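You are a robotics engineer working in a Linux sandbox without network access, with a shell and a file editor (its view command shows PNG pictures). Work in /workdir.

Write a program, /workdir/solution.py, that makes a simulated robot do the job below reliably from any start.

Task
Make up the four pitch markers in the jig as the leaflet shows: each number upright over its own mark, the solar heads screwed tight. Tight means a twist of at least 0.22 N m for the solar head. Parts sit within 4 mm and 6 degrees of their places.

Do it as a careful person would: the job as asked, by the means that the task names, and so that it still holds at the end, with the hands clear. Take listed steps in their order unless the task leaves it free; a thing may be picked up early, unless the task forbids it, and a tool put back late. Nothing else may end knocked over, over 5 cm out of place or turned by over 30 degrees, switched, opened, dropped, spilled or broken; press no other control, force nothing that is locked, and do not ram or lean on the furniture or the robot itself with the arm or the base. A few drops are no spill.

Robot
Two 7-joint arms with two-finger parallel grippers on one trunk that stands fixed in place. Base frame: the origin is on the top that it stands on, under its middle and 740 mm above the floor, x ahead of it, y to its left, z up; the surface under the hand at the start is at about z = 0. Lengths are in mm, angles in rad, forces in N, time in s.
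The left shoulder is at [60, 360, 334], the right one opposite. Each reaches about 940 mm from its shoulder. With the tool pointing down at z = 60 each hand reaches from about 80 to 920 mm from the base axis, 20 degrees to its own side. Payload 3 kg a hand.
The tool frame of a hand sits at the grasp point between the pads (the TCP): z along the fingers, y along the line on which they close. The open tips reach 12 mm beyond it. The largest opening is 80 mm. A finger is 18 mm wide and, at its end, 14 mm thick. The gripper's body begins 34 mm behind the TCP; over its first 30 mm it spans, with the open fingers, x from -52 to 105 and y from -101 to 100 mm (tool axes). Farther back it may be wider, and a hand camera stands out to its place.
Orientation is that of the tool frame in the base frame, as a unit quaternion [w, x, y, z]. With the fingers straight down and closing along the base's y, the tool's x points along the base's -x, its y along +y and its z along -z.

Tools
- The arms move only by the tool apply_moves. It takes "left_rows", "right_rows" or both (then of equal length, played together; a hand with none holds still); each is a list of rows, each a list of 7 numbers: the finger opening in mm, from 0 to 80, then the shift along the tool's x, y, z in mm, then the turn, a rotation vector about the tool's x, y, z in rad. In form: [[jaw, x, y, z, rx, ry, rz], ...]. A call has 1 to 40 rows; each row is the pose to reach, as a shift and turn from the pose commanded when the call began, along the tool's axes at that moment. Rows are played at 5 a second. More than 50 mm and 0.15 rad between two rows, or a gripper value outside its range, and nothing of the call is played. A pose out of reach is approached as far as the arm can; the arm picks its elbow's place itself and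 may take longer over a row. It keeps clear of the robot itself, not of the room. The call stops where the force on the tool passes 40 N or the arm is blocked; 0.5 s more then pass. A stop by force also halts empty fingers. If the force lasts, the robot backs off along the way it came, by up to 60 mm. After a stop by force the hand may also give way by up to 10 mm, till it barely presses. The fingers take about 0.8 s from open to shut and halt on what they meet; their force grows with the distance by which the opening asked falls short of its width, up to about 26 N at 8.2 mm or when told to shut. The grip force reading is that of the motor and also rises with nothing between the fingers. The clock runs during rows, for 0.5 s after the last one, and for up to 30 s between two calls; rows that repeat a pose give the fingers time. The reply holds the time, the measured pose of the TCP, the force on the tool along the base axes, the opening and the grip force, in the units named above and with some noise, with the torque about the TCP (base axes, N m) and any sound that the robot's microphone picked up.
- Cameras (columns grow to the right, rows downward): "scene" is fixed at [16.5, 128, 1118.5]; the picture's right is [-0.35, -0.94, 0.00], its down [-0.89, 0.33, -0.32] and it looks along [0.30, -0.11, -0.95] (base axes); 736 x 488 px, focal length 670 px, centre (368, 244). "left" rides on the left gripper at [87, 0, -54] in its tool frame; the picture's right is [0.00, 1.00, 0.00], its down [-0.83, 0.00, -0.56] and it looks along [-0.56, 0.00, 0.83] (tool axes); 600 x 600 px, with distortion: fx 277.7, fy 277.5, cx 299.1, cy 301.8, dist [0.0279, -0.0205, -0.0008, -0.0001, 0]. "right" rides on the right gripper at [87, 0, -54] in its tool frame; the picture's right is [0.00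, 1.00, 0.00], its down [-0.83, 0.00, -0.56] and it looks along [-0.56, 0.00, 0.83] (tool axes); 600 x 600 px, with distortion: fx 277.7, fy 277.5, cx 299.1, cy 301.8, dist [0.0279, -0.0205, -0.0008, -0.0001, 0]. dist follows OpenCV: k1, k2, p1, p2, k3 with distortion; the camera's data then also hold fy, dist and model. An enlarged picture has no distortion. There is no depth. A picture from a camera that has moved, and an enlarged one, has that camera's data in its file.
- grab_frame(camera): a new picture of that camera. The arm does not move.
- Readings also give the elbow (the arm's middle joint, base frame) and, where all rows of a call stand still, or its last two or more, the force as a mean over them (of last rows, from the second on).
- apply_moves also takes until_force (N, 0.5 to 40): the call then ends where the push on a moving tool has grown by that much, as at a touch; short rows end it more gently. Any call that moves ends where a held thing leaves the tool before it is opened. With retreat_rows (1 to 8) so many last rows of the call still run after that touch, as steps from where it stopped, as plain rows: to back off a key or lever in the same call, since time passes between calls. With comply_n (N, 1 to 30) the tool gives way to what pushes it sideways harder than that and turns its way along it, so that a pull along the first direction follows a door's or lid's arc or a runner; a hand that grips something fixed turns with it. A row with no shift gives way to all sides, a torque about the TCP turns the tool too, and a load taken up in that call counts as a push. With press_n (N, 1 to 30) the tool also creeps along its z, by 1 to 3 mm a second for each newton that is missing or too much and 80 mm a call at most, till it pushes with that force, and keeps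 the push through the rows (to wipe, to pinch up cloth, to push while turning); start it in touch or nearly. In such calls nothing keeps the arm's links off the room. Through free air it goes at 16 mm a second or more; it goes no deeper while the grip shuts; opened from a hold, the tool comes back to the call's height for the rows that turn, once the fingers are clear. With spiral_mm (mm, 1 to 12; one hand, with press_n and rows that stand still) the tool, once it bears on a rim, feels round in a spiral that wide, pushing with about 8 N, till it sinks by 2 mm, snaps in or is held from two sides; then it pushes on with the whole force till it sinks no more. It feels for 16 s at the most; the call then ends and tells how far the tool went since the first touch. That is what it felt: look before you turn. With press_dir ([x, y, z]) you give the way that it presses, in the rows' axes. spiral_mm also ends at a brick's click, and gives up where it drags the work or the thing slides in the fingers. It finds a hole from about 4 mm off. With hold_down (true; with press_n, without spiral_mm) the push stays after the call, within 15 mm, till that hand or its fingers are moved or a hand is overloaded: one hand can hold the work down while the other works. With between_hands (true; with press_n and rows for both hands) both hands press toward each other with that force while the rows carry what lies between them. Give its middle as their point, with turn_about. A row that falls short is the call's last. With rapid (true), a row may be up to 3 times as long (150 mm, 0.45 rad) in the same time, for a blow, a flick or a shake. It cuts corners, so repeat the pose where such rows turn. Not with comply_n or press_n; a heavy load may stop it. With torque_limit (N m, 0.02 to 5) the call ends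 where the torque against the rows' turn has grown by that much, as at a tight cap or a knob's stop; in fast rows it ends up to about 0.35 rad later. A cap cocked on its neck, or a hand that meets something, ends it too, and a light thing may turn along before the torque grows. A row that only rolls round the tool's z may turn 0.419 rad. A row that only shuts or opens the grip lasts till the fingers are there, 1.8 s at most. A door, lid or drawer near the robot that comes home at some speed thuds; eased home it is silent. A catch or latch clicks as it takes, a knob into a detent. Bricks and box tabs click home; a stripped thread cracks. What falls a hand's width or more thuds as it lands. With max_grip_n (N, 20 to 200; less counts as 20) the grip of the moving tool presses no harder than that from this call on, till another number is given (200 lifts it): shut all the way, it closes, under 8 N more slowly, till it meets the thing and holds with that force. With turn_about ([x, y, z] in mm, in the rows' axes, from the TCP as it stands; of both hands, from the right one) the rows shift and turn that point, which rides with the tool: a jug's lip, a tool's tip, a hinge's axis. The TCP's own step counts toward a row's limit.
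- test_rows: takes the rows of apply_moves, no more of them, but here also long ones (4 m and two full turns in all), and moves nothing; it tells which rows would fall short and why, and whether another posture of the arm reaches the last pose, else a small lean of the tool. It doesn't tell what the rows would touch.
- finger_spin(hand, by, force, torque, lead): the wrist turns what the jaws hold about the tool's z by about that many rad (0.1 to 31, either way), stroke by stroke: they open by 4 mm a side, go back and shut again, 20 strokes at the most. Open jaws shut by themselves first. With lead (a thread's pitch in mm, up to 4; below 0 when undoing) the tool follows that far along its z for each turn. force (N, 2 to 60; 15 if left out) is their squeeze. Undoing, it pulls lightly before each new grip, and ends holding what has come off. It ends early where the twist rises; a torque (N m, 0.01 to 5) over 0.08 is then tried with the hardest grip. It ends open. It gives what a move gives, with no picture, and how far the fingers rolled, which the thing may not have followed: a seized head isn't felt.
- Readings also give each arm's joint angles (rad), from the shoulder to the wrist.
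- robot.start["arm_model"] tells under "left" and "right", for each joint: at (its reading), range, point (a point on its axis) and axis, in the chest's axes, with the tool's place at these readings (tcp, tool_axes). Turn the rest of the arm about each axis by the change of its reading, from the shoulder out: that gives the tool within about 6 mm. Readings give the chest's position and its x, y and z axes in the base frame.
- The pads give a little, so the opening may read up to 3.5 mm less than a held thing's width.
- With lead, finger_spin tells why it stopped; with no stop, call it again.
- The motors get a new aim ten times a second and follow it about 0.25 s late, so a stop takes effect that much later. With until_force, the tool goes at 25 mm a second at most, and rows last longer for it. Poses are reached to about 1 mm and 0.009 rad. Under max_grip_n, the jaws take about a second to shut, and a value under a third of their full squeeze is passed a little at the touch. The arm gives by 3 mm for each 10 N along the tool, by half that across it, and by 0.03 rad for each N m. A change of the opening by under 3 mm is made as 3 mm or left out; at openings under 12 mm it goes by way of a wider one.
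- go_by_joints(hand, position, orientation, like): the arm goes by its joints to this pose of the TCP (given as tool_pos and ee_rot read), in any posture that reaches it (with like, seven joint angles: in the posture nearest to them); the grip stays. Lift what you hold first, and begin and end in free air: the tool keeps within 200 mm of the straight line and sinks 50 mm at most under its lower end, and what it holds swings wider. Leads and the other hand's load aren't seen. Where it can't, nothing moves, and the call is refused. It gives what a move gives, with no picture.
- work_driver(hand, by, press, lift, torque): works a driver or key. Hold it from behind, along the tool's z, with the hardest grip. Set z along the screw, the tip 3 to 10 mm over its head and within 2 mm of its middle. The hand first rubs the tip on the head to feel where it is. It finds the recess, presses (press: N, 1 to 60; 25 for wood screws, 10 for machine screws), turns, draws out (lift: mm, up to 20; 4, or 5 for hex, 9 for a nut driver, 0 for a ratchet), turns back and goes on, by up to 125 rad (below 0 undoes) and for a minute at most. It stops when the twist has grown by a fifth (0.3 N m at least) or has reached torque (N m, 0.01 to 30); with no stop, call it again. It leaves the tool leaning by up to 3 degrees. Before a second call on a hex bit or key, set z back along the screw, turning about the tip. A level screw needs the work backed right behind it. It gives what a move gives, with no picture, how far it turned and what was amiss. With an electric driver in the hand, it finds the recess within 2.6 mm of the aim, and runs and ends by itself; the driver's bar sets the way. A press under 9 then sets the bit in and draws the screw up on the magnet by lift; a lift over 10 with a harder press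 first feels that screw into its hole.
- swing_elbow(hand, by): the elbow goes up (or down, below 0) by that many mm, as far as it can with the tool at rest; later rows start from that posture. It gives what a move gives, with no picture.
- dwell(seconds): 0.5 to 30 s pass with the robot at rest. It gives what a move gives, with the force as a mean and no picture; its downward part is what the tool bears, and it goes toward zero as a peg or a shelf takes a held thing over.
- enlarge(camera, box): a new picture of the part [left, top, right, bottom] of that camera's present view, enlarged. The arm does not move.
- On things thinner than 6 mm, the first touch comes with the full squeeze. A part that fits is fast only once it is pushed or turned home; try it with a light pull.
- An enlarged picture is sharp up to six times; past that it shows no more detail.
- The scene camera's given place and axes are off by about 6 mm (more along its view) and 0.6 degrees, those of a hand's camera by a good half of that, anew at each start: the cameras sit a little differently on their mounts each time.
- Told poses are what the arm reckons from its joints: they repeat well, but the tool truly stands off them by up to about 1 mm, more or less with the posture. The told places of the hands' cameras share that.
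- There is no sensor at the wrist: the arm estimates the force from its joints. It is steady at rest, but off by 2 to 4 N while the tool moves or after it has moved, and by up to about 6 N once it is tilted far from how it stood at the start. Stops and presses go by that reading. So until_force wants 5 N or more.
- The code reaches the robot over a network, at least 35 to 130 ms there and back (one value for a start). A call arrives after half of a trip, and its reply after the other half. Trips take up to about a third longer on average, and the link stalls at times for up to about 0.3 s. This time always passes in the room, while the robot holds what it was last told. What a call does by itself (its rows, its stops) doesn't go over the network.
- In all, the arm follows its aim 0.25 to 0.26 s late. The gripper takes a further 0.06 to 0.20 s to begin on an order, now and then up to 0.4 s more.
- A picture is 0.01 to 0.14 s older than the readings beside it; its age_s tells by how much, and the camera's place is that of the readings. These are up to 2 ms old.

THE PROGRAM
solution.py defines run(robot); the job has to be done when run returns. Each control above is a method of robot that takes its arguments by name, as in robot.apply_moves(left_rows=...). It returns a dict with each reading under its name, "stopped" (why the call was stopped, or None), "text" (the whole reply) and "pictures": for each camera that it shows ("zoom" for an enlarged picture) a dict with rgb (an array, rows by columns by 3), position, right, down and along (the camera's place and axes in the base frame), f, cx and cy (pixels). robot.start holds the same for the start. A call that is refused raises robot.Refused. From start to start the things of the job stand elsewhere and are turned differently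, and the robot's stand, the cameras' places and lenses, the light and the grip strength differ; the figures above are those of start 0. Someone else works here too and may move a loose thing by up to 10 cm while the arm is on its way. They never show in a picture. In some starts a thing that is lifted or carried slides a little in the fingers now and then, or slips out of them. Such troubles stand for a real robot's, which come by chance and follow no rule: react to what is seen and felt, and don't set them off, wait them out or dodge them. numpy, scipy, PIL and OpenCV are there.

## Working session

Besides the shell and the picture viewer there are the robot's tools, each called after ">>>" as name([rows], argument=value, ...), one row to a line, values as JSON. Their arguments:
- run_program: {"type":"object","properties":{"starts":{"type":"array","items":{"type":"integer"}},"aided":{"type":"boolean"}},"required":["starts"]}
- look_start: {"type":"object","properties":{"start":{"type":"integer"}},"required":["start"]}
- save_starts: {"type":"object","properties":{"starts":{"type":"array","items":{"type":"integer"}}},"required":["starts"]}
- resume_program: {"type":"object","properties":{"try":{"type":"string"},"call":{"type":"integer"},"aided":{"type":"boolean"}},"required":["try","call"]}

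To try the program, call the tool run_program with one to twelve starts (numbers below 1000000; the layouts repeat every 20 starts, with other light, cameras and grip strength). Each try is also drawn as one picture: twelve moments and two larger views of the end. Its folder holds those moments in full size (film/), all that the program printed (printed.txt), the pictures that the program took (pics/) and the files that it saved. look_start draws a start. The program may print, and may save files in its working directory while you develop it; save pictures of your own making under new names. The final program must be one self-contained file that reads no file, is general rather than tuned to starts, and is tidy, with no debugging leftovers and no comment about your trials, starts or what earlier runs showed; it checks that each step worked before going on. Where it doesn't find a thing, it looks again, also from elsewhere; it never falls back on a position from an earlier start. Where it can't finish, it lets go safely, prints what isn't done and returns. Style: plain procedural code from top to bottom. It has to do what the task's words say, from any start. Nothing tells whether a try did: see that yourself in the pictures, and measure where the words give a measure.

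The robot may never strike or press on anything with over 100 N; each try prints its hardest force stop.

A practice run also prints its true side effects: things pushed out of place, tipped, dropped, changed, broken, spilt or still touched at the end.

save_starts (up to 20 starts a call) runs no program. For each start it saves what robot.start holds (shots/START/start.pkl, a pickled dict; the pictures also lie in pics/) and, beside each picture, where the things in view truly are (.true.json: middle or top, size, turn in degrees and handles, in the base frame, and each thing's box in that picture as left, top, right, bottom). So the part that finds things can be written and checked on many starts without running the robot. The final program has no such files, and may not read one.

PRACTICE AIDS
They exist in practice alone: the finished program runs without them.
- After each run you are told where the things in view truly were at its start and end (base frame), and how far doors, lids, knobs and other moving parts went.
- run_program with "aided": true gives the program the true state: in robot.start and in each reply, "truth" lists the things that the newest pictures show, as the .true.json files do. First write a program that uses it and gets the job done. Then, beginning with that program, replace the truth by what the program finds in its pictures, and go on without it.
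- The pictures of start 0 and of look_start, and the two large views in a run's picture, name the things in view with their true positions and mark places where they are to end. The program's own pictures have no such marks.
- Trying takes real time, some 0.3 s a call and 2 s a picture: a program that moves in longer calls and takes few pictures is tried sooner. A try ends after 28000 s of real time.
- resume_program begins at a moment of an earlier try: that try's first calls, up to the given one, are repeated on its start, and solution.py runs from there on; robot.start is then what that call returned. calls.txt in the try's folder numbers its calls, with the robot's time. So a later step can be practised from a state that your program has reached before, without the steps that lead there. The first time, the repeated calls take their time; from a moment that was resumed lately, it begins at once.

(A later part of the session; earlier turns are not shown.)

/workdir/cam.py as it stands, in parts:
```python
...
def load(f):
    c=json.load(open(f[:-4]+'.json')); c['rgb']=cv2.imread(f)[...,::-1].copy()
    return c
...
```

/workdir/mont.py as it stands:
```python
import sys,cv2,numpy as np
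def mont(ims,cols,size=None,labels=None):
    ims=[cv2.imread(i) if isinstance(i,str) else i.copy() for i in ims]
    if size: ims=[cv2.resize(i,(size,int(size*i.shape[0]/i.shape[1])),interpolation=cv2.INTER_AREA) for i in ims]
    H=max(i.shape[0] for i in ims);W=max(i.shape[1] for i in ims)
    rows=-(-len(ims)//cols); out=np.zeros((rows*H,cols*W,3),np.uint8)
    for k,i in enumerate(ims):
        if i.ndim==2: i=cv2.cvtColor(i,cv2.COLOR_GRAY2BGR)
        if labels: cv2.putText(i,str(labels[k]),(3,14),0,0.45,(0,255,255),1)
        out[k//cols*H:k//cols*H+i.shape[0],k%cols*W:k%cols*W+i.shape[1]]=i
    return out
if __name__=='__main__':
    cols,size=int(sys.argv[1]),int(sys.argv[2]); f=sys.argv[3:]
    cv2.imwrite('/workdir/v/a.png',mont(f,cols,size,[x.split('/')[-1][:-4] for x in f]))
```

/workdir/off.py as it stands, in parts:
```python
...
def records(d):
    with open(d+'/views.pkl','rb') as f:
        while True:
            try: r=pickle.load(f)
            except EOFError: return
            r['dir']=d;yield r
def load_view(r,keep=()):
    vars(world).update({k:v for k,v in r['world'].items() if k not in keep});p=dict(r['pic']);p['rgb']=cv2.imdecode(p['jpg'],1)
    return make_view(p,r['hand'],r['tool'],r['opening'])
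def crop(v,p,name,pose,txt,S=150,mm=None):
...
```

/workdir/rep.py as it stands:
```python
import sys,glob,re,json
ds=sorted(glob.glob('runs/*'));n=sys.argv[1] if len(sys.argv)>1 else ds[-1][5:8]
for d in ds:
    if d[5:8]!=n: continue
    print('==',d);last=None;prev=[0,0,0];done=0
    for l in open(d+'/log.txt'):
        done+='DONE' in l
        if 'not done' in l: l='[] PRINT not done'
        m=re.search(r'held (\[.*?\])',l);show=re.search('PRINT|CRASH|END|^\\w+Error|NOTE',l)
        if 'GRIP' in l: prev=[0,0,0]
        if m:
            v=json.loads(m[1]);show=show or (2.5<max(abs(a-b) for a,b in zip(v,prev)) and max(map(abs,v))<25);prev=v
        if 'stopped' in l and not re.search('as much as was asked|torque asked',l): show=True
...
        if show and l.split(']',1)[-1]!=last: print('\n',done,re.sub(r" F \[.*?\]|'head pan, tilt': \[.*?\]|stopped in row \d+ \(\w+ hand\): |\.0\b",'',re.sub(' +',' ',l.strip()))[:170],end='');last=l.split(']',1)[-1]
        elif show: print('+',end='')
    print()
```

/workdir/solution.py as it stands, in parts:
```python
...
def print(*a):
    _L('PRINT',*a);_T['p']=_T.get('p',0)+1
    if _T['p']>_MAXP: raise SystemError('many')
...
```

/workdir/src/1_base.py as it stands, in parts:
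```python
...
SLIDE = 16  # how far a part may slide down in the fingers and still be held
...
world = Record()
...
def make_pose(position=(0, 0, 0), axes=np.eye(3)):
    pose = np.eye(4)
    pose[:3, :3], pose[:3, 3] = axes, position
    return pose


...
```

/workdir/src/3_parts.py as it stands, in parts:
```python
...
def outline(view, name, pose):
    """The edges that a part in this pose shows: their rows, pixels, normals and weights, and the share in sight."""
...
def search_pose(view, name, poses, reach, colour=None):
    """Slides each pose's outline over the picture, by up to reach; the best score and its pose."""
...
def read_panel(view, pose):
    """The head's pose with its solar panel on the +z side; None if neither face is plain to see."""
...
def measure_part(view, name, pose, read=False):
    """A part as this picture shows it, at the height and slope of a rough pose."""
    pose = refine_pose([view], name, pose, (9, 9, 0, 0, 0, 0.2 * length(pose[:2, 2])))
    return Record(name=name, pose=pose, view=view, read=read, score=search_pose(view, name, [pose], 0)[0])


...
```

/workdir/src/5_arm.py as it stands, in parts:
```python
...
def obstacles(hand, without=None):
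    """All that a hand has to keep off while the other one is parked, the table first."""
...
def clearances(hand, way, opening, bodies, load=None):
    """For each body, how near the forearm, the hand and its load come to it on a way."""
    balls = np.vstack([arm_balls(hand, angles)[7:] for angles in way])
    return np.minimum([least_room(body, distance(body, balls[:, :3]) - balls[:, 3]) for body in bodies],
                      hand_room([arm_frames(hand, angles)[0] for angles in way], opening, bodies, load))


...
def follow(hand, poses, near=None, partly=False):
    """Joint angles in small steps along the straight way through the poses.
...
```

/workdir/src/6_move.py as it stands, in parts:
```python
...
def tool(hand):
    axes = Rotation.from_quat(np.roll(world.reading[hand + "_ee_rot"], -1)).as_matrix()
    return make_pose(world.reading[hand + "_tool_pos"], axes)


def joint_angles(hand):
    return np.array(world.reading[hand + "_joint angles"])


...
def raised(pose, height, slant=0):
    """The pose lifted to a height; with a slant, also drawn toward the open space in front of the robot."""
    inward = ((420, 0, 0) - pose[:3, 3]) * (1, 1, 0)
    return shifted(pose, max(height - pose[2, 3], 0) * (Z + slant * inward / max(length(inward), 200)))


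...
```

>>> run_program(starts=[34,35,36,37,38,39], aided=true)

```text
start 34: the program ran to its end; ended at 1930 s after 792 calls; force stops 0; side effects: none; picture: runs/030_start34/film.png
truly, at the start (base frame, mm): marker stake middle [317.0, 214.0, 28.0], turned -121.0 degrees; green number sleeve middle [247.0, -117.0, 25.0], turned -21.0 degrees; marker lens middle [563.0, -427.0, 14.0], turned 103.0 degrees; marker stake middle [291.0, 171.0, 28.0], turned -121.0 degrees; blue number sleeve middle [472.0, -132.0, 25.0], turned 35.0 degrees; marker lens middle [539.0, -259.0, 14.0], turned 167.0 degrees; marker stake middle [266.0, 128.0, 28.0], turned -121.0 degrees; red number sleeve middle [463.0, -251.0, 25.0], turned 12.0 degrees; marker lens middle [262.0, -523.0, 14.0], turned -47.0 degrees; marker stake middle [240.0, 85.0, 28.0], turned -121.0 degrees; yellow number sleeve middle [262.0, -371.0, 25.0], turned -19.0 degrees; marker lens middle [106.0, -518.0, 14.0], turned 86.0 degrees; solar head middle [446.0, -430.0, 9.0], turned -141.0 degrees; solar head middle [339.0, -614.0, 9.0], turned 106.0 degrees; solar head middle [469.0, -540.0, 9.0], turned 110.0 degrees; solar head middle [730.0, -454.0, 9.0], turned -153.0 degrees
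truly, at the end (base frame, mm): marker stake middle [374.0, -355.0, 73.0], turned 90.0 degrees; green number sleeve middle [374.0, -86.0, 80.0], turned 151.0 degrees; marker lens middle [374.0, -176.0, 119.0], turned 106.0 degrees; marker stake middle [374.0, -265.0, 73.0], turned 0.0 degrees; blue number sleeve middle [374.0, -176.0, 80.0], turned 148.0 degrees; marker lens middle [374.0, -86.0, 119.0], turned -163.0 degrees; marker stake middle [374.0, -175.0, 73.0], turned -180.0 degrees; red number sleeve middle [373.0, -265.0, 80.0], turned -89.0 degrees; marker lens middle [374.0, -265.0, 119.0], turned -86.0 degrees; marker stake middle [374.0, -85.0, 73.0], turned 90.0 degrees; yellow number sleeve middle [374.0, -355.0, 80.0], turned -90.0 degrees; marker lens middle [374.0, -355.0, 119.0], turned -116.0 degrees; solar head middle [374.0, -85.0, 142.0], turned -164.0 degrees; solar head middle [374.0, -265.0, 142.0], turned 90.0 degrees; solar head middle [374.0, -175.0, 142.0], turned 37.0 degrees; solar head middle [730.0, -454.0, 9.0], turned -153.0 degrees

start 35: the program ran to its end; ended at 2099 s after 850 calls; force stops 0; side effects: none; picture: runs/030_start35/film.png
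truly, at the start (base frame, mm): marker stake middle [276.0, 313.0, 28.0], turned -95.0 degrees; green number sleeve middle [473.0, 86.0, 25.0], turned -53.0 degrees; marker lens middle [461.0, -368.0, 14.0], turned 128.0 degrees; marker stake middle [272.0, 263.0, 28.0], turned -95.0 degrees; blue number sleeve middle [191.0, -116.0, 25.0], turned 106.0 degrees; marker lens middle [533.0, -167.0, 14.0], turned 30.0 degrees; marker stake middle [268.0, 213.0, 28.0], turned -95.0 degrees; red number sleeve middle [254.0, -192.0, 25.0], turned -78.0 degrees; marker lens middle [450.0, -193.0, 14.0], turned -169.0 degrees; marker stake middle [264.0, 163.0, 28.0], turned -95.0 degrees; yellow number sleeve middle [234.0, -291.0, 25.0], turned -7.0 degrees; marker lens middle [469.0, -10.0, 14.0], turned 20.0 degrees; solar head middle [334.0, -327.0, 9.0], turned -163.0 degrees; solar head middle [321.0, -442.0, 9.0], turned 73.0 degrees; solar head middle [457.0, -512.0, 9.0], turned 83.0 degrees; solar head middle [278.0, -99.0, 9.0], turned 134.0 degrees
truly, at the end (base frame, mm): green number sleeve middle [374.0, 115.0, 80.0], turned 149.0 degrees; marker lens middle [374.0, -156.0, 119.0], turned 26.0 degrees; marker stake middle [374.0, -65.0, 73.0], turned 88.0 degrees; blue number sleeve middle [374.0, 26.0, 80.0], turned 149.0 degrees; marker lens middle [374.0, -65.0, 119.0], turned 9.0 degrees; red number sleeve middle [374.0, -65.0, 80.0], turned -94.0 degrees; marker lens middle [374.0, 25.0, 119.0], turned -39.0 degrees; yellow number sleeve middle [374.0, -156.0, 80.0], turned 29.0 degrees; marker lens middle [374.0, 115.0, 119.0], turned -54.0 degrees; solar head middle [374.0, 25.0, 142.0], turned -169.0 degrees; solar head middle [374.0, -65.0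, 142.0], turned -50.0 degrees; solar head middle [374.0, -155.0, 142.0], turned 104.0 degrees; solar head middle [374.0, 115.0, 142.0], turned -85.0 degrees
solution.py:1488: RuntimeWarning: invalid value encountered in arccos
  held=f"held {(to_local(tp,t['centre'])-ld.hold[:3,3]).round(1).tolist()} tilt {t['tilt']}/{np.degrees(np.arccos(min(1,(tp@ld.hold)[2,2]))):.0f} yaw {t['yaw']:.0f}"

start 36: the program ran to its end; ended at 2352 s after 764 calls; force stops 0; side effects: none; picture: runs/030_start36/film.png
truly, at the start (base frame, mm): marker stake middle [406.0, 392.0, 28.0], turned -85.0 degrees; green number sleeve middle [290.0, -1.0, 25.0], turned -105.0 degrees; marker lens middle [207.0, -206.0, 14.0], turned 25.0 degrees; marker stake middle [410.0, 342.0, 28.0], turned -85.0 degrees; blue number sleeve middle [248.0, 128.0, 25.0], turned -154.0 degrees; marker lens middle [580.0, -426.0, 14.0], turned -109.0 degrees; marker stake middle [414.0, 292.0, 28.0], turned -85.0 degrees; red number sleeve middle [267.0, -98.0, 25.0], turned -41.0 degrees; marker lens middle [451.0, -34.0, 14.0], turned -86.0 degrees; marker stake middle [418.0, 242.0, 28.0], turned -85.0 degrees; yellow number sleeve middle [496.0, 61.0, 25.0], turned 66.0 degrees; marker lens middle [329.0, -402.0, 14.0], turned -21.0 degrees; solar head middle [107.0, -194.0, 9.0], turned 30.0 degrees; solar head middle [409.0, -331.0, 9.0], turned -82.0 degrees; solar head middle [524.0, -34.0, 9.0], turned -76.0 degrees; solar head middle [191.0, -284.0, 9.0], turned -18.0 degrees
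truly, at the end (base frame, mm): green number sleeve middle [374.0, 115.0, 80.0], turned -91.0 degrees; marker stake middle [374.0, -65.0, 73.0], turned -4.0 degrees; blue number sleeve middle [374.0, 26.0, 80.0], turned -91.0 degrees; marker lens middle [375.0, -155.0, 119.0], turned -90.0 degrees; marker stake middle [374.0, 25.0, 73.0], turned 0.0 degrees; red number sleeve middle [374.0, -65.0, 80.0], turned -90.0 degrees; marker stake middle [374.0, 115.0, 73.0], turned 176.0 degrees; yellow number sleeve middle [374.0, -155.0, 80.0], turned 29.0 degrees; marker lens middle [375.0, -65.0, 119.0], turned -59.0 degrees; solar head middle [374.0, 115.0, 142.0], turned 16.0 degrees; solar head middle [374.0, -65.0, 142.0], turned -19.0 degrees; solar head middle [374.0, -155.0, 142.0], turned -77.0 degrees; solar head middle [374.0, 25.0, 142.0], turned -92.0 degrees

start 37: the program ran to its end; ended at 3336 s after 788 calls; force stops 1, the hardest at 40 N; side effects: none; picture: runs/030_start37/film.png
truly, at the start (base frame, mm): marker stake middle [440.0, 230.0, 28.0], turned -112.0 degrees; green number sleeve middle [298.0, -357.0, 25.0], turned 107.0 degrees; marker lens middle [428.0, -584.0, 14.0], turned 30.0 degrees; marker stake middle [422.0, 183.0, 28.0], turned -112.0 degrees; blue number sleeve middle [481.0, -353.0, 25.0], turned 32.0 degrees; marker lens middle [300.0, -530.0, 14.0], turned -118.0 degrees; marker stake middle [403.0, 137.0, 28.0], turned -112.0 degrees; red number sleeve middle [182.0, -356.0, 25.0], turned -145.0 degrees; marker lens middle [205.0, -487.0, 14.0], turned -2.0 degrees; marker stake middle [385.0, 90.0, 28.0], turned -112.0 degrees; yellow number sleeve middle [243.0, 11.0, 25.0], turned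 167.0 degrees; marker lens middle [628.0, -432.0, 14.0], turned -81.0 degrees; solar head middle [176.0, -622.0, 9.0], turned 82.0 degrees; solar head middle [395.0, -507.0, 9.0], turned 22.0 degrees; solar head middle [603.0, -581.0, 9.0], turned -83.0 degrees; solar head middle [523.0, -487.0, 9.0], turned 46.0 degrees
truly, at the end (base frame, mm): marker stake middle [374.0, -355.0, 73.0], turned 0.0 degrees; green number sleeve middle [374.0, -85.0, 80.0], turned -90.0 degrees; marker lens middle [428.0, -584.0, 14.0], turned 30.0 degrees; marker stake middle [374.0, -265.0, 73.0], turned 90.0 degrees; blue number sleeve middle [374.0, -174.0, 80.0], turned 29.0 degrees; marker lens middle [300.0, -530.0, 14.0], turned -118.0 degrees; marker stake middle [374.0, -175.0, 73.0], turned 90.0 degrees; red number sleeve middle [240.0, -118.0, 22.0], turned -60.0 degrees; marker lens middle [205.0, -487.0, 14.0], turned -2.0 degrees; marker stake middle [374.0, -85.0, 73.0], turned 180.0 degrees; yellow number sleeve middle [243.0, 11.0, 25.0], turned 167.0 degrees; marker lens middle [628.0, -432.0, 14.0], turned -81.0 degrees; solar head middle [176.0, -622.0, 9.0], turned 82.0 degrees; solar head middle [395.0, -507.0, 9.0], turned 22.0 degrees; solar head middle [603.0, -581.0, 9.0], turned -83.0 degrees; solar head middle [523.0, -487.0, 9.0], turned 46.0 degrees

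start 38: the program ran to its end; ended at 1603 s after 638 calls; force stops 0; side effects: none; picture: runs/030_start38/film.png
truly, at the start (base frame, mm): marker stake middle [311.0, 406.0, 28.0], turned -89.0 degrees; green number sleeve middle [156.0, -95.0, 25.0], turned 149.0 degrees; marker lens middle [656.0, -320.0, 14.0], turned -103.0 degrees; marker stake middle [312.0, 356.0, 28.0], turned -89.0 degrees; marker lens middle [578.0, -315.0, 14.0], turned -81.0 degrees; marker stake middle [313.0, 306.0, 28.0], turned -89.0 degrees; red number sleeve middle [498.0, 30.0, 25.0], turned 148.0 degrees; marker lens middle [510.0, -324.0, 14.0], turned -28.0 degrees; marker stake middle [313.0, 256.0, 28.0], turned -89.0 degrees; yellow number sleeve middle [489.0, 146.0, 25.0], turned 109.0 degrees; marker lens middle [464.0, -121.0, 14.0], turned -26.0 degrees; solar head middle [187.0, -295.0, 9.0], turned 35.0 degrees; solar head middle [472.0, -212.0, 9.0], turned -125.0 degrees; solar head middle [476.0, -401.0, 9.0], turned 85.0 degrees; marker leaflet middle [691.0, 8.0, 133.0], turned -91.0 degrees; ball of twine middle [734.0, 460.0, 35.0], turned -84.0 degrees
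truly, at the end (base frame, mm): marker stake middle [374.0, -155.0, 73.0], turned -1.0 degrees; green number sleeve middle [374.0, 115.0, 80.0], turned -91.0 degrees; marker lens middle [374.0, -155.0, 119.0], turned -164.0 degrees; blue number sleeve middle [374.0, 25.0, 80.0], turned 147.0 degrees; marker lens middle [374.0, -65.0, 119.0], turned -81.0 degrees; red number sleeve middle [374.0, -65.0, 80.0], turned 30.0 degrees; marker lens middle [375.0, 25.0, 119.0], turned -32.0 degrees; yellow number sleeve middle [373.0, -154.0, 80.0], turned -89.0 degrees; marker lens middle [374.0, 115.0, 119.0], turned 153.0 degrees; solar head middle [374.0, -65.0, 142.0], turned -86.0 degrees; solar head middle [374.0, 115.0, 142.0], turned 44.0 degrees; solar head middle [374.0, 25.0, 142.0], turned -60.0 degrees; solar head middle [374.0, -155.0, 142.0], turned 64.0 degrees

start 39: the program ran to its end; ended at 376 s after 179 calls; force stops 0; side effects: wm stake0 is still touched; picture: runs/030_start39/film.png
truly, at the start (base frame, mm): marker stake middle [317.0, 410.0, 28.0], turned -54.0 degrees; green number sleeve middle [189.0, -27.0, 25.0], turned 50.0 degrees; marker lens middle [229.0, -337.0, 14.0], turned 84.0 degrees; marker stake middle [347.0, 369.0, 28.0], turned -54.0 degrees; blue number sleeve middle [135.0, -122.0, 25.0], turned 38.0 degrees; marker lens middle [397.0, -325.0, 14.0], turned 148.0 degrees; marker stake middle [376.0, 329.0, 28.0], turned -54.0 degrees; red number sleeve middle [138.0, 77.0, 25.0], turned -29.0 degrees; marker lens middle [494.0, -320.0, 14.0], turned 21.0 degrees; marker stake middle [406.0, 289.0, 28.0], turned -54.0 degrees; yellow number sleeve middle [145.0, -217.0, 25.0], turned 32.0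 degrees; marker lens middle [382.0, -439.0, 14.0], turned -52.0 degrees; solar head middle [301.0, -390.0, 9.0], turned 98.0 degrees; solar head middle [409.0, -206.0, 9.0], turned -38.0 degrees; solar head middle [436.0, -30.0, 9.0], turned -72.0 degrees; solar head middle [246.0, -194.0, 9.0], turned -116.0 degrees
truly, at the end (base frame, mm): marker stake middle [325.0, -104.0, 134.0], turned 75.0 degrees; green number sleeve middle [189.0, -27.0, 25.0], turned 50.0 degrees; marker lens middle [229.0, -337.0, 14.0], turned 84.0 degrees; marker stake middle [324.0, -15.0, 73.0], turned 90.0 degrees; blue number sleeve middle [135.0, -122.0, 25.0], turned 38.0 degrees; marker lens middle [397.0, -325.0, 14.0], turned 148.0 degrees; marker stake middle [324.0, 75.0, 73.0], turned 90.0 degrees; red number sleeve middle [138.0, 77.0, 25.0], turned -29.0 degrees; marker lens middle [494.0, -320.0, 14.0], turned 21.0 degrees; marker stake middle [324.0, 165.0, 73.0], turned 0.0 degrees; yellow number sleeve middle [145.0, -217.0, 25.0], turned 32.0 degrees; solar head middle [301.0, -390.0, 9.0], turned 98.0 degrees; solar head middle [409.0, -206.0, 9.0], turned -38.0 degrees; solar head middle [436.0, -30.0, 9.0], turned -72.0 degrees; solar head middle [246.0, -194.0, 9.0], turned -116.0 degrees; marker leaflet middle [603.0, -52.0, 133.0], turned -94.0 degrees
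CRASH
```

```bash
cd /workdir; python3 rep.py | grep -v "slipped out\| w 0 held" | cut -c1-150
```

```text
== runs/030_start34

 0 [60 122s] NOTE drop stake [260, 73, 200]
 1 [101 216s] NOTE drop stake [370, -131, 264]
 1 [104 222s] NOTE moved green number sleeve [234, -124, 25] 0
 1 [104 222s] NOTE moved marker stake [234, -61, 16] 98
 2 [145 312s] NOTE drop stake [374, -266, 160]
 3 [160 342s] NOTE drop stake [336, 202, 79]
 3 [163 346s] NOTE moved marker stake [311, 201, 33] 88
 3 [182 385s] apply pick/arrive/glide r [326.6, 185.2, 79.3] w 15.8 held [2.4, 0.5, -4.8] tilt 88/90 yaw -135
 3 [198 422s] PRINT the stake doesn't go home
 4 [224 468s] NOTE drop green [232, -125, 260]
 4 [227 474s] NOTE moved green number sleeve [237, -61, 22] 90
 5 [267 563s] NOTE drop blue [375, -175, 202]
 5 [271 568s] PRINT the sleeve 12 sits the wrong way round
 6 [294 614s] NOTE moved red number sleeve [515, -188, 25] 0
 6 [298 626s] PRINT the fingers didn't close on the sleeve 13
 6 [317 661s] NOTE drop red [516, -189, 96]
 6 [320 666s] NOTE moved red number sleeve [511, -192, 25] 0
 7 [356 743s] NOTE drop yellow [261, -372, 96]
 7 [359 747s] NOTE moved yellow number sleeve [241, -374, 25] 0
 7 [390 807s] NOTE moved yellow number sleeve [459, 59, 25] 0
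 8 [427 881s] NOTE drop lens [504, -204, 202]
 8 [430 885s] NOTE moved marker lens [504, -222, 14] 0
 9 [482 992s] NOTE moved marker lens [566, -442, 14] 0
 10 [515 1058s] NOTE drop lens [262, -525, 200]
 10 [518 1063s] NOTE moved marker lens [417, -562, 14] 0
 11 [552 1129s] NOTE drop lens [187, -525, 206]
 11 [555 1133s] NOTE moved marker lens [163, -605, 14] 180
 12 [588 1199s] NOTE drop head [445, -429, 200]
 12 [591 1205s] NOTE moved solar head [441, -408, 9] 180
 12 [617 1312s] NOTE moved solar head [463, 61, 27] 90
 13 [667 1487s] NOTE drop head [479, -425, 202]
 13 [670 1492s] NOTE moved solar head [435, -194, 9] 180
 13 [689 1565s] NOTE moved solar head [465, 56, 27] 90
 15 [758 1846s] PRINT the right arm has no free way
 15 [768 1867s] PRINT the head doesn't show where it was+
 15 [789 1913s] PRINT no head can be reached++++++++
 15 [] PRINT not done
 15 [792 1930s] END 504.7
== runs/030_start35

 0 [62 123s] NOTE drop stake [374, 117, 158]
 2 [105 216s] NOTE drop stake [376, -64, 160]
 3 [121 247s] NOTE drop stake [298, 310, 260]
 3 [124 253s] NOTE moved marker stake [357, 324, 16] 98
 3 [152 310s] PRINT the stake doesn't go home+
 3 [174 358s] NOTE moved marker stake [241, 38, 16] 98
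 4 [221 458s] NOTE drop green [446, 96, 260]
 4 [224 461s] NOTE moved green number sleeve [502, 45, 22] 90
 5 [276 568s] PRINT the sleeve 12 doesn't show where it was
 6 [313 633s] NOTE drop red [374, -65, 201]
 8 [350 699s] NOTE drop lens [388, 100, 203]
 8 [353 706s] NOTE moved marker lens [530, -173, 14] 0
 8 [353 706s] NOTE moved marker lens [561, -136, 20] 90
 8 [403 836s] NOTE moved marker lens [241, 42, 20] 90
 9 [440 911s] NOTE drop lens [416, -69, 210]
 9 [443 917s] NOTE moved marker lens [570, -39, 14] 0
 10 [481 991s] NOTE drop lens [530, -172, 74]
 10 [495 1021s] NOTE moved marker lens [527, -168, 14] 0
 11 [518 1058s] NOTE drop lens [416, -217, 200]
 11 [521 1062s] NOTE moved marker lens [466, -225, 20] 90
 11 [533 1085s] NOTE moved marker lens [398, -240, 14] 0
 12 [564 1148s] NOTE moved solar head [200, -76, 9] 0
 12 [566 1153s] PRINT the fingers didn't close on the head
 12 [582 1180s] NOTE drop head [200, -76, 201]
 12 [585 1185s] NOTE moved solar head [209, -57, 9] 180
 12 [611 1292s] NOTE moved solar head [244, 0, 27] 90
 12 [652 1434s] apply tighten/straighten l [374, 114.9, 145.2] w 53.1 {'stopped': 'the torque grew by the amount asked; the commanded pose is n', 'sto
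 13 [673 1469s] NOTE moved solar head [341, -325, 9] 0
 14 [717 1637s] NOTE drop head [378, -74, 201]
 14 [720 1641s] NOTE moved solar head [610, -181, 9] 180
 14 [754 1757s] NOTE moved solar head [234, 0, 27] 90
 14 [756 1761s] PRINT the right arm has no free way+
 14 [783 1895s] PRINT the number 13 doesn't show
 14 [791 1917s] apply tighten/straighten r [373.5, -65.6, 149.4] w 53.1 {'stopped': 'the torque grew by the amount asked; the commanded pose is', 'sto
 14 [794 1923s] PRINT the number 13 doesn't show
 14 [802 1946s] apply tighten/straighten r [373.7, -65.5, 149.2] w 53.1 {'stopped': 'the torque grew by the amount asked; the commanded pose is ', 'st
 14 [807 1951s] apply tighten/straighten r [373.7, -65.6, 149.2] w 53.1 {'stopped': 'the torque grew by the amount asked; the commanded pose is ', 'st
 15 [840 2085s] apply tighten/straighten r [374.4, -155.1, 144.6] w 52.9 {'stopped': 'the torque grew by the amount asked; the commanded pose is ', 's
 16 [850 2099s] END 696.49
== runs/030_start36

 1 [79 163s] NOTE drop stake [438, 296, 80]
 4 [159 348s] NOTE drop green [289, -0, 96]
 4 [162 352s] NOTE moved green number sleeve [224, 10, 22] 90
 4 [190 406s] PRINT the sleeve 11 sits the wrong way round
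 5 [225 477s] NOTE drop blue [248, 127, 95]
 5 [228 482s] NOTE moved blue number sleeve [285, 178, 22] 90
 6 [272 565s] NOTE moved red number sleeve [227, -133, 22] 90
 6 [287 652s] NOTE moved red number sleeve [240, -7, 22] 90
 6 [288 653s] NOTE moved red number sleeve [240, -13, 22] 90
 6 [306 798s] NOTE drop red [252, -21, 74]
 6 [309 802s] NOTE moved red number sleeve [249, -17, 22] 90
 6 [327 894s] NOTE moved red number sleeve [240, -1, 22] 90
 9 [402 1110s] NOTE drop lens [375, 25, 179]
 10 [416 1135s] NOTE drop lens [329, -401, 260]
 12 [480 1256s] NOTE drop head [375, 114, 169]
 12 [483 1260s] NOTE moved solar head [644, 433, 9] 180
 13 [557 1492s] NOTE drop head [433, 267, 404]
 13 [560 1497s] NOTE moved solar head [441, 261, 31] 90
 13 [580 1551s] apply pick/arrive/glide r [432.7, 260.8, 83.6] w 53 held [1.9, -0.4, -3.5] tilt 90/90 yaw -95
 13 [587 1564s] apply put/feel_in/press_down r [376.2, 23.7, 157.5] w 53 held [4.1, -0.7, -1.1] tilt 0/0 yaw -81 {'stopped': 'it sank and bears again,
 14 [622 1716s] NOTE drop head [410, -330, 200]
 14 [649 1828s] NOTE moved solar head [355, -363, 9] 180
 14 [659 1849s] NOTE moved solar head [241, 1, 27] 90
 15 [709 2093s] NOTE drop head [644, 435, 340]
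 15 [733 2202s] NOTE moved solar head [234, -1, 27] 90
 15 [735 2206s] PRINT the left arm has no free way++
 16 [764 2352s] END 1431.28
== runs/030_start37

 0 [70 138s] NOTE moved green number sleeve [241, -120, 25] 0
 0 [86 170s] NOTE drop red [501, -38, 113]
 0 [89 175s] NOTE moved red number sleeve [555, -16, 22] 90
 1 [124 252s] NOTE drop stake [423, 128, 260]
 2 [160 328s] NOTE drop stake [410, -214, 202]
 2 [163 336s] NOTE moved marker stake [478, -334, 16] 98
 2 [163 336s] NOTE moved blue number sleeve [488, -363, 25] 0
 2 [171 366s] apply pick/arrive/glide r [435.2, -349.6, 16.1] w 23 {'stopped': 'the force on the tool passed its limit at 40 N (the reading', 'stops s
 2 [182 392s] NOTE moved marker stake [244, 156, 16] 98
 2 [207 445s] PRINT the stake doesn't go home+
 4 [277 574s] NOTE drop green [321, -103, 260]
 4 [280 578s] NOTE moved green number sleeve [276, -98, 25] 0
 6 [344 750s] NOTE moved red number sleeve [241, -117, 22] 90
 6 [398 994s] PRINT the sleeve 13 doesn't keep still+++++
 6 [724 2995s] NOTE moved red number sleeve [240, -123, 22] 90
 6 [737 3076s] NOTE drop red [247, -123, 75]
 6 [740 3080s] NOTE moved red number sleeve [285, -125, 22] 90
 6 [755 3163s] NOTE moved red number sleeve [244, -126, 22] 90
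 6 [769 3245s] NOTE moved red number sleeve [237, -114, 22] 90
 6 [] PRINT not done+++++++++
 6 [788 3336s] END 4550.27
== runs/030_start38

 0 [67 129s] NOTE drop head [258, -2, 102]
 0 [83 168s] apply pick/arrive/glide r [335.3, 257.3, 80.5] w 14.6 held [13.3, 0.9, 47.8] tilt 90/90 yaw -89
 0 [84 169s] apply put/carry/travel/go_to/glide r [334.9, 258.2, 340] w 14.6 held [81.2, 1.9, 298.3] tilt 90/90 yaw -89
 0 [85 174s] NOTE drop stake [393, 123, 330]
 0 [109 223s] apply pick/arrive/glide l [515.9, 87.2, 71.5] w 14.5 held [180.8, -187.6, -61] tilt 90/97 yaw -89
 0 [110 225s] apply put/carry/travel/go_to/glide l [515.8, 88.2, 200] w 14.5 held [229.3, -204, 56.9] tilt 90/97 yaw -89
 0 [112 227s] go_by put/carry/travel/go_to/turn_joints/turn_joints l [418.9, 131.8, 155] w 14.5 held [92.1, 180.5, 31.4] tilt 90/69 yaw -89
 0 [113 230s] go_by put/carry/travel/go_to/turn_joints/turn_joints l [374.7, 120.2, 200.4] w 14.5 held [-201.3, 79.4, -81.7] tilt 90/0 yaw -89
 0 [114 232s] apply put/carry/travel/go_to/arrive/glide l [374.6, 121.1, 134.8] w 14.5 held [-137.9, 78.5, -98.6] tilt 90/0 yaw -89
 0 [118 235s] apply put/glide l [374.5, 119.4, 104.8] w 14.5 held [-109.3, 78.8, -108.3] tilt 90/0 yaw -89 {'stopped': 'the force on the tool changed 
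 0 [120 240s] apply put/feel_in/twist_in/press_down l [374.2, 119.7, 105.3] w 14.5 held [-111.9, 67.4, -113.3] tilt 90/0 yaw -89
 0 [121 242s] apply put/feel_in/twist_in/press_down l [373.6, 119.8, 106] w 14.5 held [-113.8, 55.1, -118.2] tilt 90/0 yaw -89
 0 [122 244s] apply put/feel_in/twist_in/press_down l [373.5, 120.1, 107] w 14.5 held [-115.2, 41.8, -122.7] tilt 90/0 yaw -89
 0 [123 246s] apply put/feel_in/twist_in/press_down l [374.7, 119.4, 103.5] w 14.5 held [-109.1, 79, -107.5] tilt 90/1 yaw -89
 0 [124 248s] apply put/feel_in/twist_in/press_down l [375.2, 119.5, 94.9] w 14.5 held [-97.5, 90.3, -103.7] tilt 90/0 yaw -89
 0 [125 251s] apply put/feel_in/glide l [374.7, 119.5, 72.5] w 14.5 held [-75.8, 89.7, -109.8] tilt 90/0 yaw -89
 1 [137 275s] apply pick/arrive/glide l [335.8, 306.6, 79.3] w 15.6 held [-35.6, -0.2, 34.5] tilt 90/90 yaw -89
 1 [138 277s] apply put/carry/travel/go_to/glide l [335.2, 306.5, 260.4] w 15.6 held [-163.9, -0.3, 162.3] tilt 90/90 yaw -89
 1 [139 280s] go_by put/carry/travel/go_to/turn_joints l [373.6, 23, 260] w 15.6 held [-18.4, 61.3, 310.8] tilt 90/0 yaw -89
 1 [140 286s] NOTE drop stake [373, 24, 159]
 2 [155 316s] apply pick/arrive/glide l [334.6, 356.6, 79.6] w 15.5 held [-36.1, -0.2, 34.1] tilt 90/90 yaw -89
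 2 [156 317s] apply put/carry/travel/go_to/glide l [334.4, 355.6, 260.1] w 15.5 held [-163.6, -1, 161.8] tilt 90/90 yaw -89
 2 [157 320s] go_by put/carry/travel/go_to/turn_joints l [375.1, -64.5, 259.8] w 15.5 held [105.3, -319.3, 191.1] tilt 90/0 yaw -89
 2 [158 325s] apply put/carry/travel/go_to/arrive/glide l [376.7, -65.6, 160.3] w 15.5 held [32.2, -322.1, 119.8] tilt 90/0 yaw -89
 2 [163 330s] apply put/glide l [375, -65.3, 96.9] w 15.5 held [-8.9, -321.1, 75.5] tilt 90/0 yaw -89
 3 [177 359s] apply pick/arrive/glide l [334.1, 407.2, 80.1] w 15.7 held [-36.1, -0.4, 35.4] tilt 90/90 yaw -89
 3 [178 360s] apply put/carry/travel/go_to/glide l [333.6, 406.5, 199.8] w 15.7 held [-121.2, 0.4, 119.7] tilt 90/90 yaw -89
 3 [179 363s] go_by put/carry/travel/go_to/turn_joints/turn_joints l [485.7, 167.9, 219.1] w 15.7 held [-75.5, 2.5, 247.8] tilt 90/59 yaw -89
 3 [180 366s] go_by put/carry/travel/go_to/turn_joints/turn_joints l [373.1, -156.6, 200.3] w 15.7 held [-185.2, 60.3, 396] tilt 90/0 yaw -89
 3 [181 369s] apply put/carry/travel/go_to/arrive/glide l [373.8, -157.2, 159.3] w 15.7 held [-214.3, 59.5, 367.9] tilt 90/0 yaw -89
 3 [184 371s] apply put/glide l [373.8, -156.7, 97] w 15.7 held [-257.5, 64, 323.1] tilt 90/0 yaw -89
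 4 [200 401s] apply pick/arrive/glide l [156.3, -95.2, 95.5] w 42.5 held [-0.1, -0.8, 49.8] tilt 0/1 yaw 149
 4 [201 403s] apply put/carry/travel/go_to/glide l [156.2, -94.8, 259.4] w 42.5 held [-1.2, -0.9, 213.7] tilt 0/1 yaw 149
 4 [202 405s] go_by put/carry/travel/go_to/turn_joints l [373.9, 115, 260] w 42.5 held [298.3, -63.6, 211.3] tilt 0/0 yaw 149
 4 [203 408s] apply put/carry/travel/go_to/arrive/glide l [373.4, 114.2, 201.6] w 42.5 held [295.8, -58.8, 156.2] tilt 0/0 yaw 149
 4 [206 410s] apply put/glide l [374.2, 113.9, 113.3] w 42.5 held [296.4, -58.8, 67.6] tilt 0/0 yaw 149
 5 [222 441s] apply pick/arrive/glide r [141.9, 116.2, 95.2] w 42.7 held [0.1, -0.4, 49.6] tilt 0/0 yaw -144
 5 [223 442s] apply put/carry/travel/go_to/glide r [140.7, 116.5, 259.9] w 42.7 held [0.8, -1, 214.3] tilt 0/0 yaw -144
 5 [224 445s] NOTE drop blue [320, 60, 260]
 5 [238 476s] apply pick/arrive/glide r [313.5, 70.8, 95.3] w 42.5 held [-172.5, -44.8, 48.8] tilt 0/1 yaw -144
 5 [239 478s] apply put/carry/travel/go_to/glide r [314.3, 71.7, 260.3] w 42.5 held [-174, -43.6, 213.8] tilt 0/1 yaw -144
 5 [240 480s] go_by put/carry/travel/go_to/turn_joints r [373.9, 26.3, 260.1] w 42.5 held [38.7, 245.7, 214.2] tilt 0/0 yaw -144
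 5 [241 484s] apply put/carry/travel/go_to/arrive/glide r [374.8, 25.8, 201.5] w 42.5 held [38.5, 246.6, 155.8] tilt 0/0 yaw -144
 5 [244 486s] go_by put/carry/travel/go_to/turn_joints r [373.7, 26, 201.1] w 42.5 held [-246.8, -27.5, 156.5] tilt 0/0 yaw -144
 5 [248 491s] apply put/glide r [373.7, 25.8, 112.9] w 42.5 held [-247.3, -27.8, 68.5] tilt 0/0 yaw -144
 6 [260 516s] apply pick/arrive/glide r [488.1, 32.3, 95.6] w 43.7 held [9.9, -3.2, 50.8] tilt 0/1 yaw 148
 6 [261 517s] apply put/carry/travel/go_to/glide r [487.3, 31.7, 260.5] w 43.7 held [10.5, -4.9, 215.7] tilt 0/1 yaw 148
 6 [262 520s] go_by put/carry/travel/go_to/turn_joints r [373.7, -64.7, 259.8] w 43.7 held [-155.4, 5.8, 215.4] tilt 0/0 yaw 148
 6 [263 524s] apply put/carry/travel/go_to/arrive/glide r [374.6, -63.9, 201.3] w 43.7 held [-154.4, 5.4, 156.9] tilt 0/0 yaw 148
 6 [267 527s] apply put/glide r [373.6, -64.1, 111.3] w 43.7 held [-155.7, 2.4, 66.7] tilt 0/1 yaw 148
 7 [281 556s] apply pick/arrive/glide r [482.7, 146.7, 95.8] w 43 held [6.1, -1.5, 50.8] tilt 0/1 yaw 109
 7 [282 557s] apply put/carry/travel/go_to/glide r [481.9, 146.1, 260.1] w 43 held [6.5, -3.2, 215.1] tilt 0/1 yaw 109
 7 [283 560s] NOTE drop yellow [454, -6, 286]
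 7 [296 613s] apply pick/arrive/glide r [557.4, -121.4, 74.6] w 42.7 held [-23.8, 272.8, 55.3] tilt 0/90 yaw 109
 7 [297 615s] apply put/carry/travel/go_to/glide r [488.1, -61.4, 200] w 42.7 held [-29.3, 189.7, 186.5] tilt 0/90 yaw 109
 7 [298 621s] go_by put/carry/travel/go_to/turn_joints r [316.8, -49.7, 199.6] w 42.7 held [-137.5, -171.3, 214.8] tilt 0/90 yaw 109
 7 [299 623s] apply put/carry/travel/go_to/arrive/glide r [239.6, -88.2, 93.4] w 42.7 held [-202.1, -250.5, 118.9] tilt 0/90 yaw 109
 7 [302 626s] apply put/carry/settle/arrive/glide r [239.1, -87.4, 92.6] w 42.7 held [-202.9, -248, 121.6] tilt 0/90 yaw 109
 7 [303 628s] apply put/glide r [239.6, -87.1, 25] w 42.7 held [-219.2, -248.3, 56.7] tilt 0/90 yaw 109
 7 [315 656s] apply pick/arrive/glide r [237.5, -57.9, 73.3] w 42.8 held [-191.5, -254, -123] tilt 0/90 yaw 109
 7 [316 658s] apply put/carry/travel/go_to/glide r [236.6, -58, 260.1] w 42.8 held [-323.3, -254.4, 8.5] tilt 0/90 yaw 109
 7 [317 661s] go_by put/carry/travel/go_to/turn_joints r [375.5, -155.1, 260.1] w 42.8 held [28.7, -270.1, 273.7] tilt 0/0 yaw 109
 7 [318 665s] apply put/carry/travel/go_to/arrive/glide r [375.7, -155.1, 202.3] w 42.8 held [-10.4, -269, 234.1] tilt 0/0 yaw 109
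 7 [321 667s] apply put/carry/settle/arrive/glide r [375.8, -155.1, 202.3] w 42.8 held [-7.3, -271.8, 230.9] tilt 0/0 yaw 109
 7 [322 668s] apply put/glide r [375.5, -155.1, 102.8] w 42.8 held [-77.7, -272.9, 160.5] tilt 0/0 yaw 109
 8 [337 704s] apply pick/arrive/glide l [463.9, -120.8, 73.9] w 39.4 held [-0.1, 0.4, 50.3] tilt 0/1 yaw -26
 8 [338 705s] apply put/carry/travel/go_to/glide l [463.3, -119.6, 200.3] w 39.4 held [0.6, 1.3, 176.7] tilt 0/1 yaw -26
 8 [339 708s] go_by put/carry/travel/go_to/turn_joints l [374.1, 115.5, 200.1] w 39.4 held [-91.1, -235.1, 177.6] tilt 0/0 yaw -26
 8 [340 713s] NOTE drop lens [374, 116, 180]
 9 [355 737s] apply pick/arrive/glide r [510.9, -322.8, 74] w 38.6 held [2, -0.7, 50.4] tilt 0/1 yaw -28
 9 [356 739s] apply put/carry/travel/go_to/glide r [511, -323.2, 199.2] w 38.6 held [2.1, -1.1, 175.6] tilt 0/1 yaw -28
 9 [357 742s] go_by put/carry/travel/go_to/turn_joints/turn_joints r [480.2, -139.1, 200.3] w 38.6 held [5.8, 22.6, 176.9] tilt 0/1 yaw -26
 9 [358 744s] go_by put/carry/travel/go_to/turn_joints/turn_joints r [373.1, 25.6, 199.7] w 38.6 held [-4.4, -171.4, 176.9] tilt 0/0 yaw -26
 9 [359 746s] apply put/carry/travel/go_to/arrive/glide r [374.2, 25.2, 180.1] w 38.6 held [-5.7, -170.6, 157.2] tilt 0/0 yaw -26
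 9 [362 748s] apply put/carry/settle/arrive/glide r [373.9, 25.9, 178.8] w 38.6 held [-3.7, -173.1, 154.1] tilt 0/1 yaw -26
 9 [363 750s] apply put/carry/settle/arrive/glide r [373.9, 26.1, 180.2] w 38.6 held [-3.8, -171.5, 157.4] tilt 0/0 yaw -26
 9 [364 751s] apply put/glide r [374.4, 25.5, 131.3] w 38.6 held [-5.4, -170.7, 108.7] tilt 0/0 yaw -26 {'stopped': 'the force on the tool changed by 
 10 [377 774s] NOTE drop lens [579, -315, 73]
 10 [390 798s] apply pick/arrive/glide r [596.6, -321.9, 73.3] w 38.9 held [12.2, 14.8, 49.6] tilt 0/1 yaw -81
 10 [391 800s] apply put/carry/travel/go_to/glide r [596.4, -322.8, 200.1] w 38.9 held [11.6, 15.1, 176.4] tilt 0/1 yaw -81
 10 [392 802s] go_by put/carry/travel/go_to/turn_joints r [373.9, -64.4, 199.8] w 38.9 held [-48.7, -93.4, 176.9] tilt 0/0 yaw -26
 10 [393 804s] apply put/carry/travel/go_to/arrive/glide r [375.6, -64.9, 180.2] w 38.9 held [-47.6, -92.2, 157.3] tilt 0/0 yaw -26
 10 [397 808s] apply put/glide r [375.1, -64.5, 128.8] w 38.9 held [-48.2, -93.8, 105.3] tilt 0/0 yaw -26 {'stopped': 'the force on the tool changed b
 11 [412 833s] apply pick/arrive/glide r [656.4, -319.6, 73.6] w 38.6 held [0.8, 0.6, 50] tilt 0/0 yaw -103
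 11 [413 834s] apply put/carry/travel/go_to/glide r [656.2, -319.9, 200.4] w 38.6 held [0.2, 1, 176.8] tilt 0/0 yaw -103
 11 [414 837s] go_by put/carry/travel/go_to/turn_joints r [373.5, -154.3, 200] w 38.6 held [-90.7, 33.9, 176.1] tilt 0/0 yaw -26
 11 [415 840s] apply put/carry/travel/go_to/arrive/glide r [374.7, -153.8, 179.7] w 38.6 held [-89.1, 34.2, 155.8] tilt 0/0 yaw -26
 11 [418 842s] apply put/glide r [375, -153.8, 128.6] w 38.6 held [-89.3, 32.8, 104.5] tilt 0/0 yaw -26
 12 [434 926s] NOTE moved solar head [226, 48, 9] 180
 12 [444 942s] NOTE moved solar head [240, 0, 27] 90
 12 [464 984s] NOTE drop head [375, 115, 170]
 13 [497 1109s] NOTE drop head [470, -211, 163]
 13 [500 1114s] NOTE moved solar head [477, -218, 9] 0
 14 [547 1281s] NOTE drop head [372, -380, 200]
 14 [550 1287s] NOTE moved solar head [379, -383, 9] 0
 15 [601 1458s] NOTE drop head [476, -401, 63]
 16 [638 1603s] END 432.4
== runs/030_start39

 0 [66 130s] NOTE drop stake [424, 303, 200]
 3 [146 302s] NOTE drop stake [421, 46, 205]
 3 [149 307s] NOTE moved marker stake [478, 187, 16] 98
 3 [179 376s] PRINT the stake doesn't go home
 3 [179 376s] PRINT the right arm has no free way++++++++++
 3 [] PRINT not done++++++++++++
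 3 [179 376s] PRINT the right arm has no free way+++++++++++++
 3 [179 376s] CRASH Traceback (most recent call last):
 3 SystemError: many
 3 [179 376s] END 248.51
```

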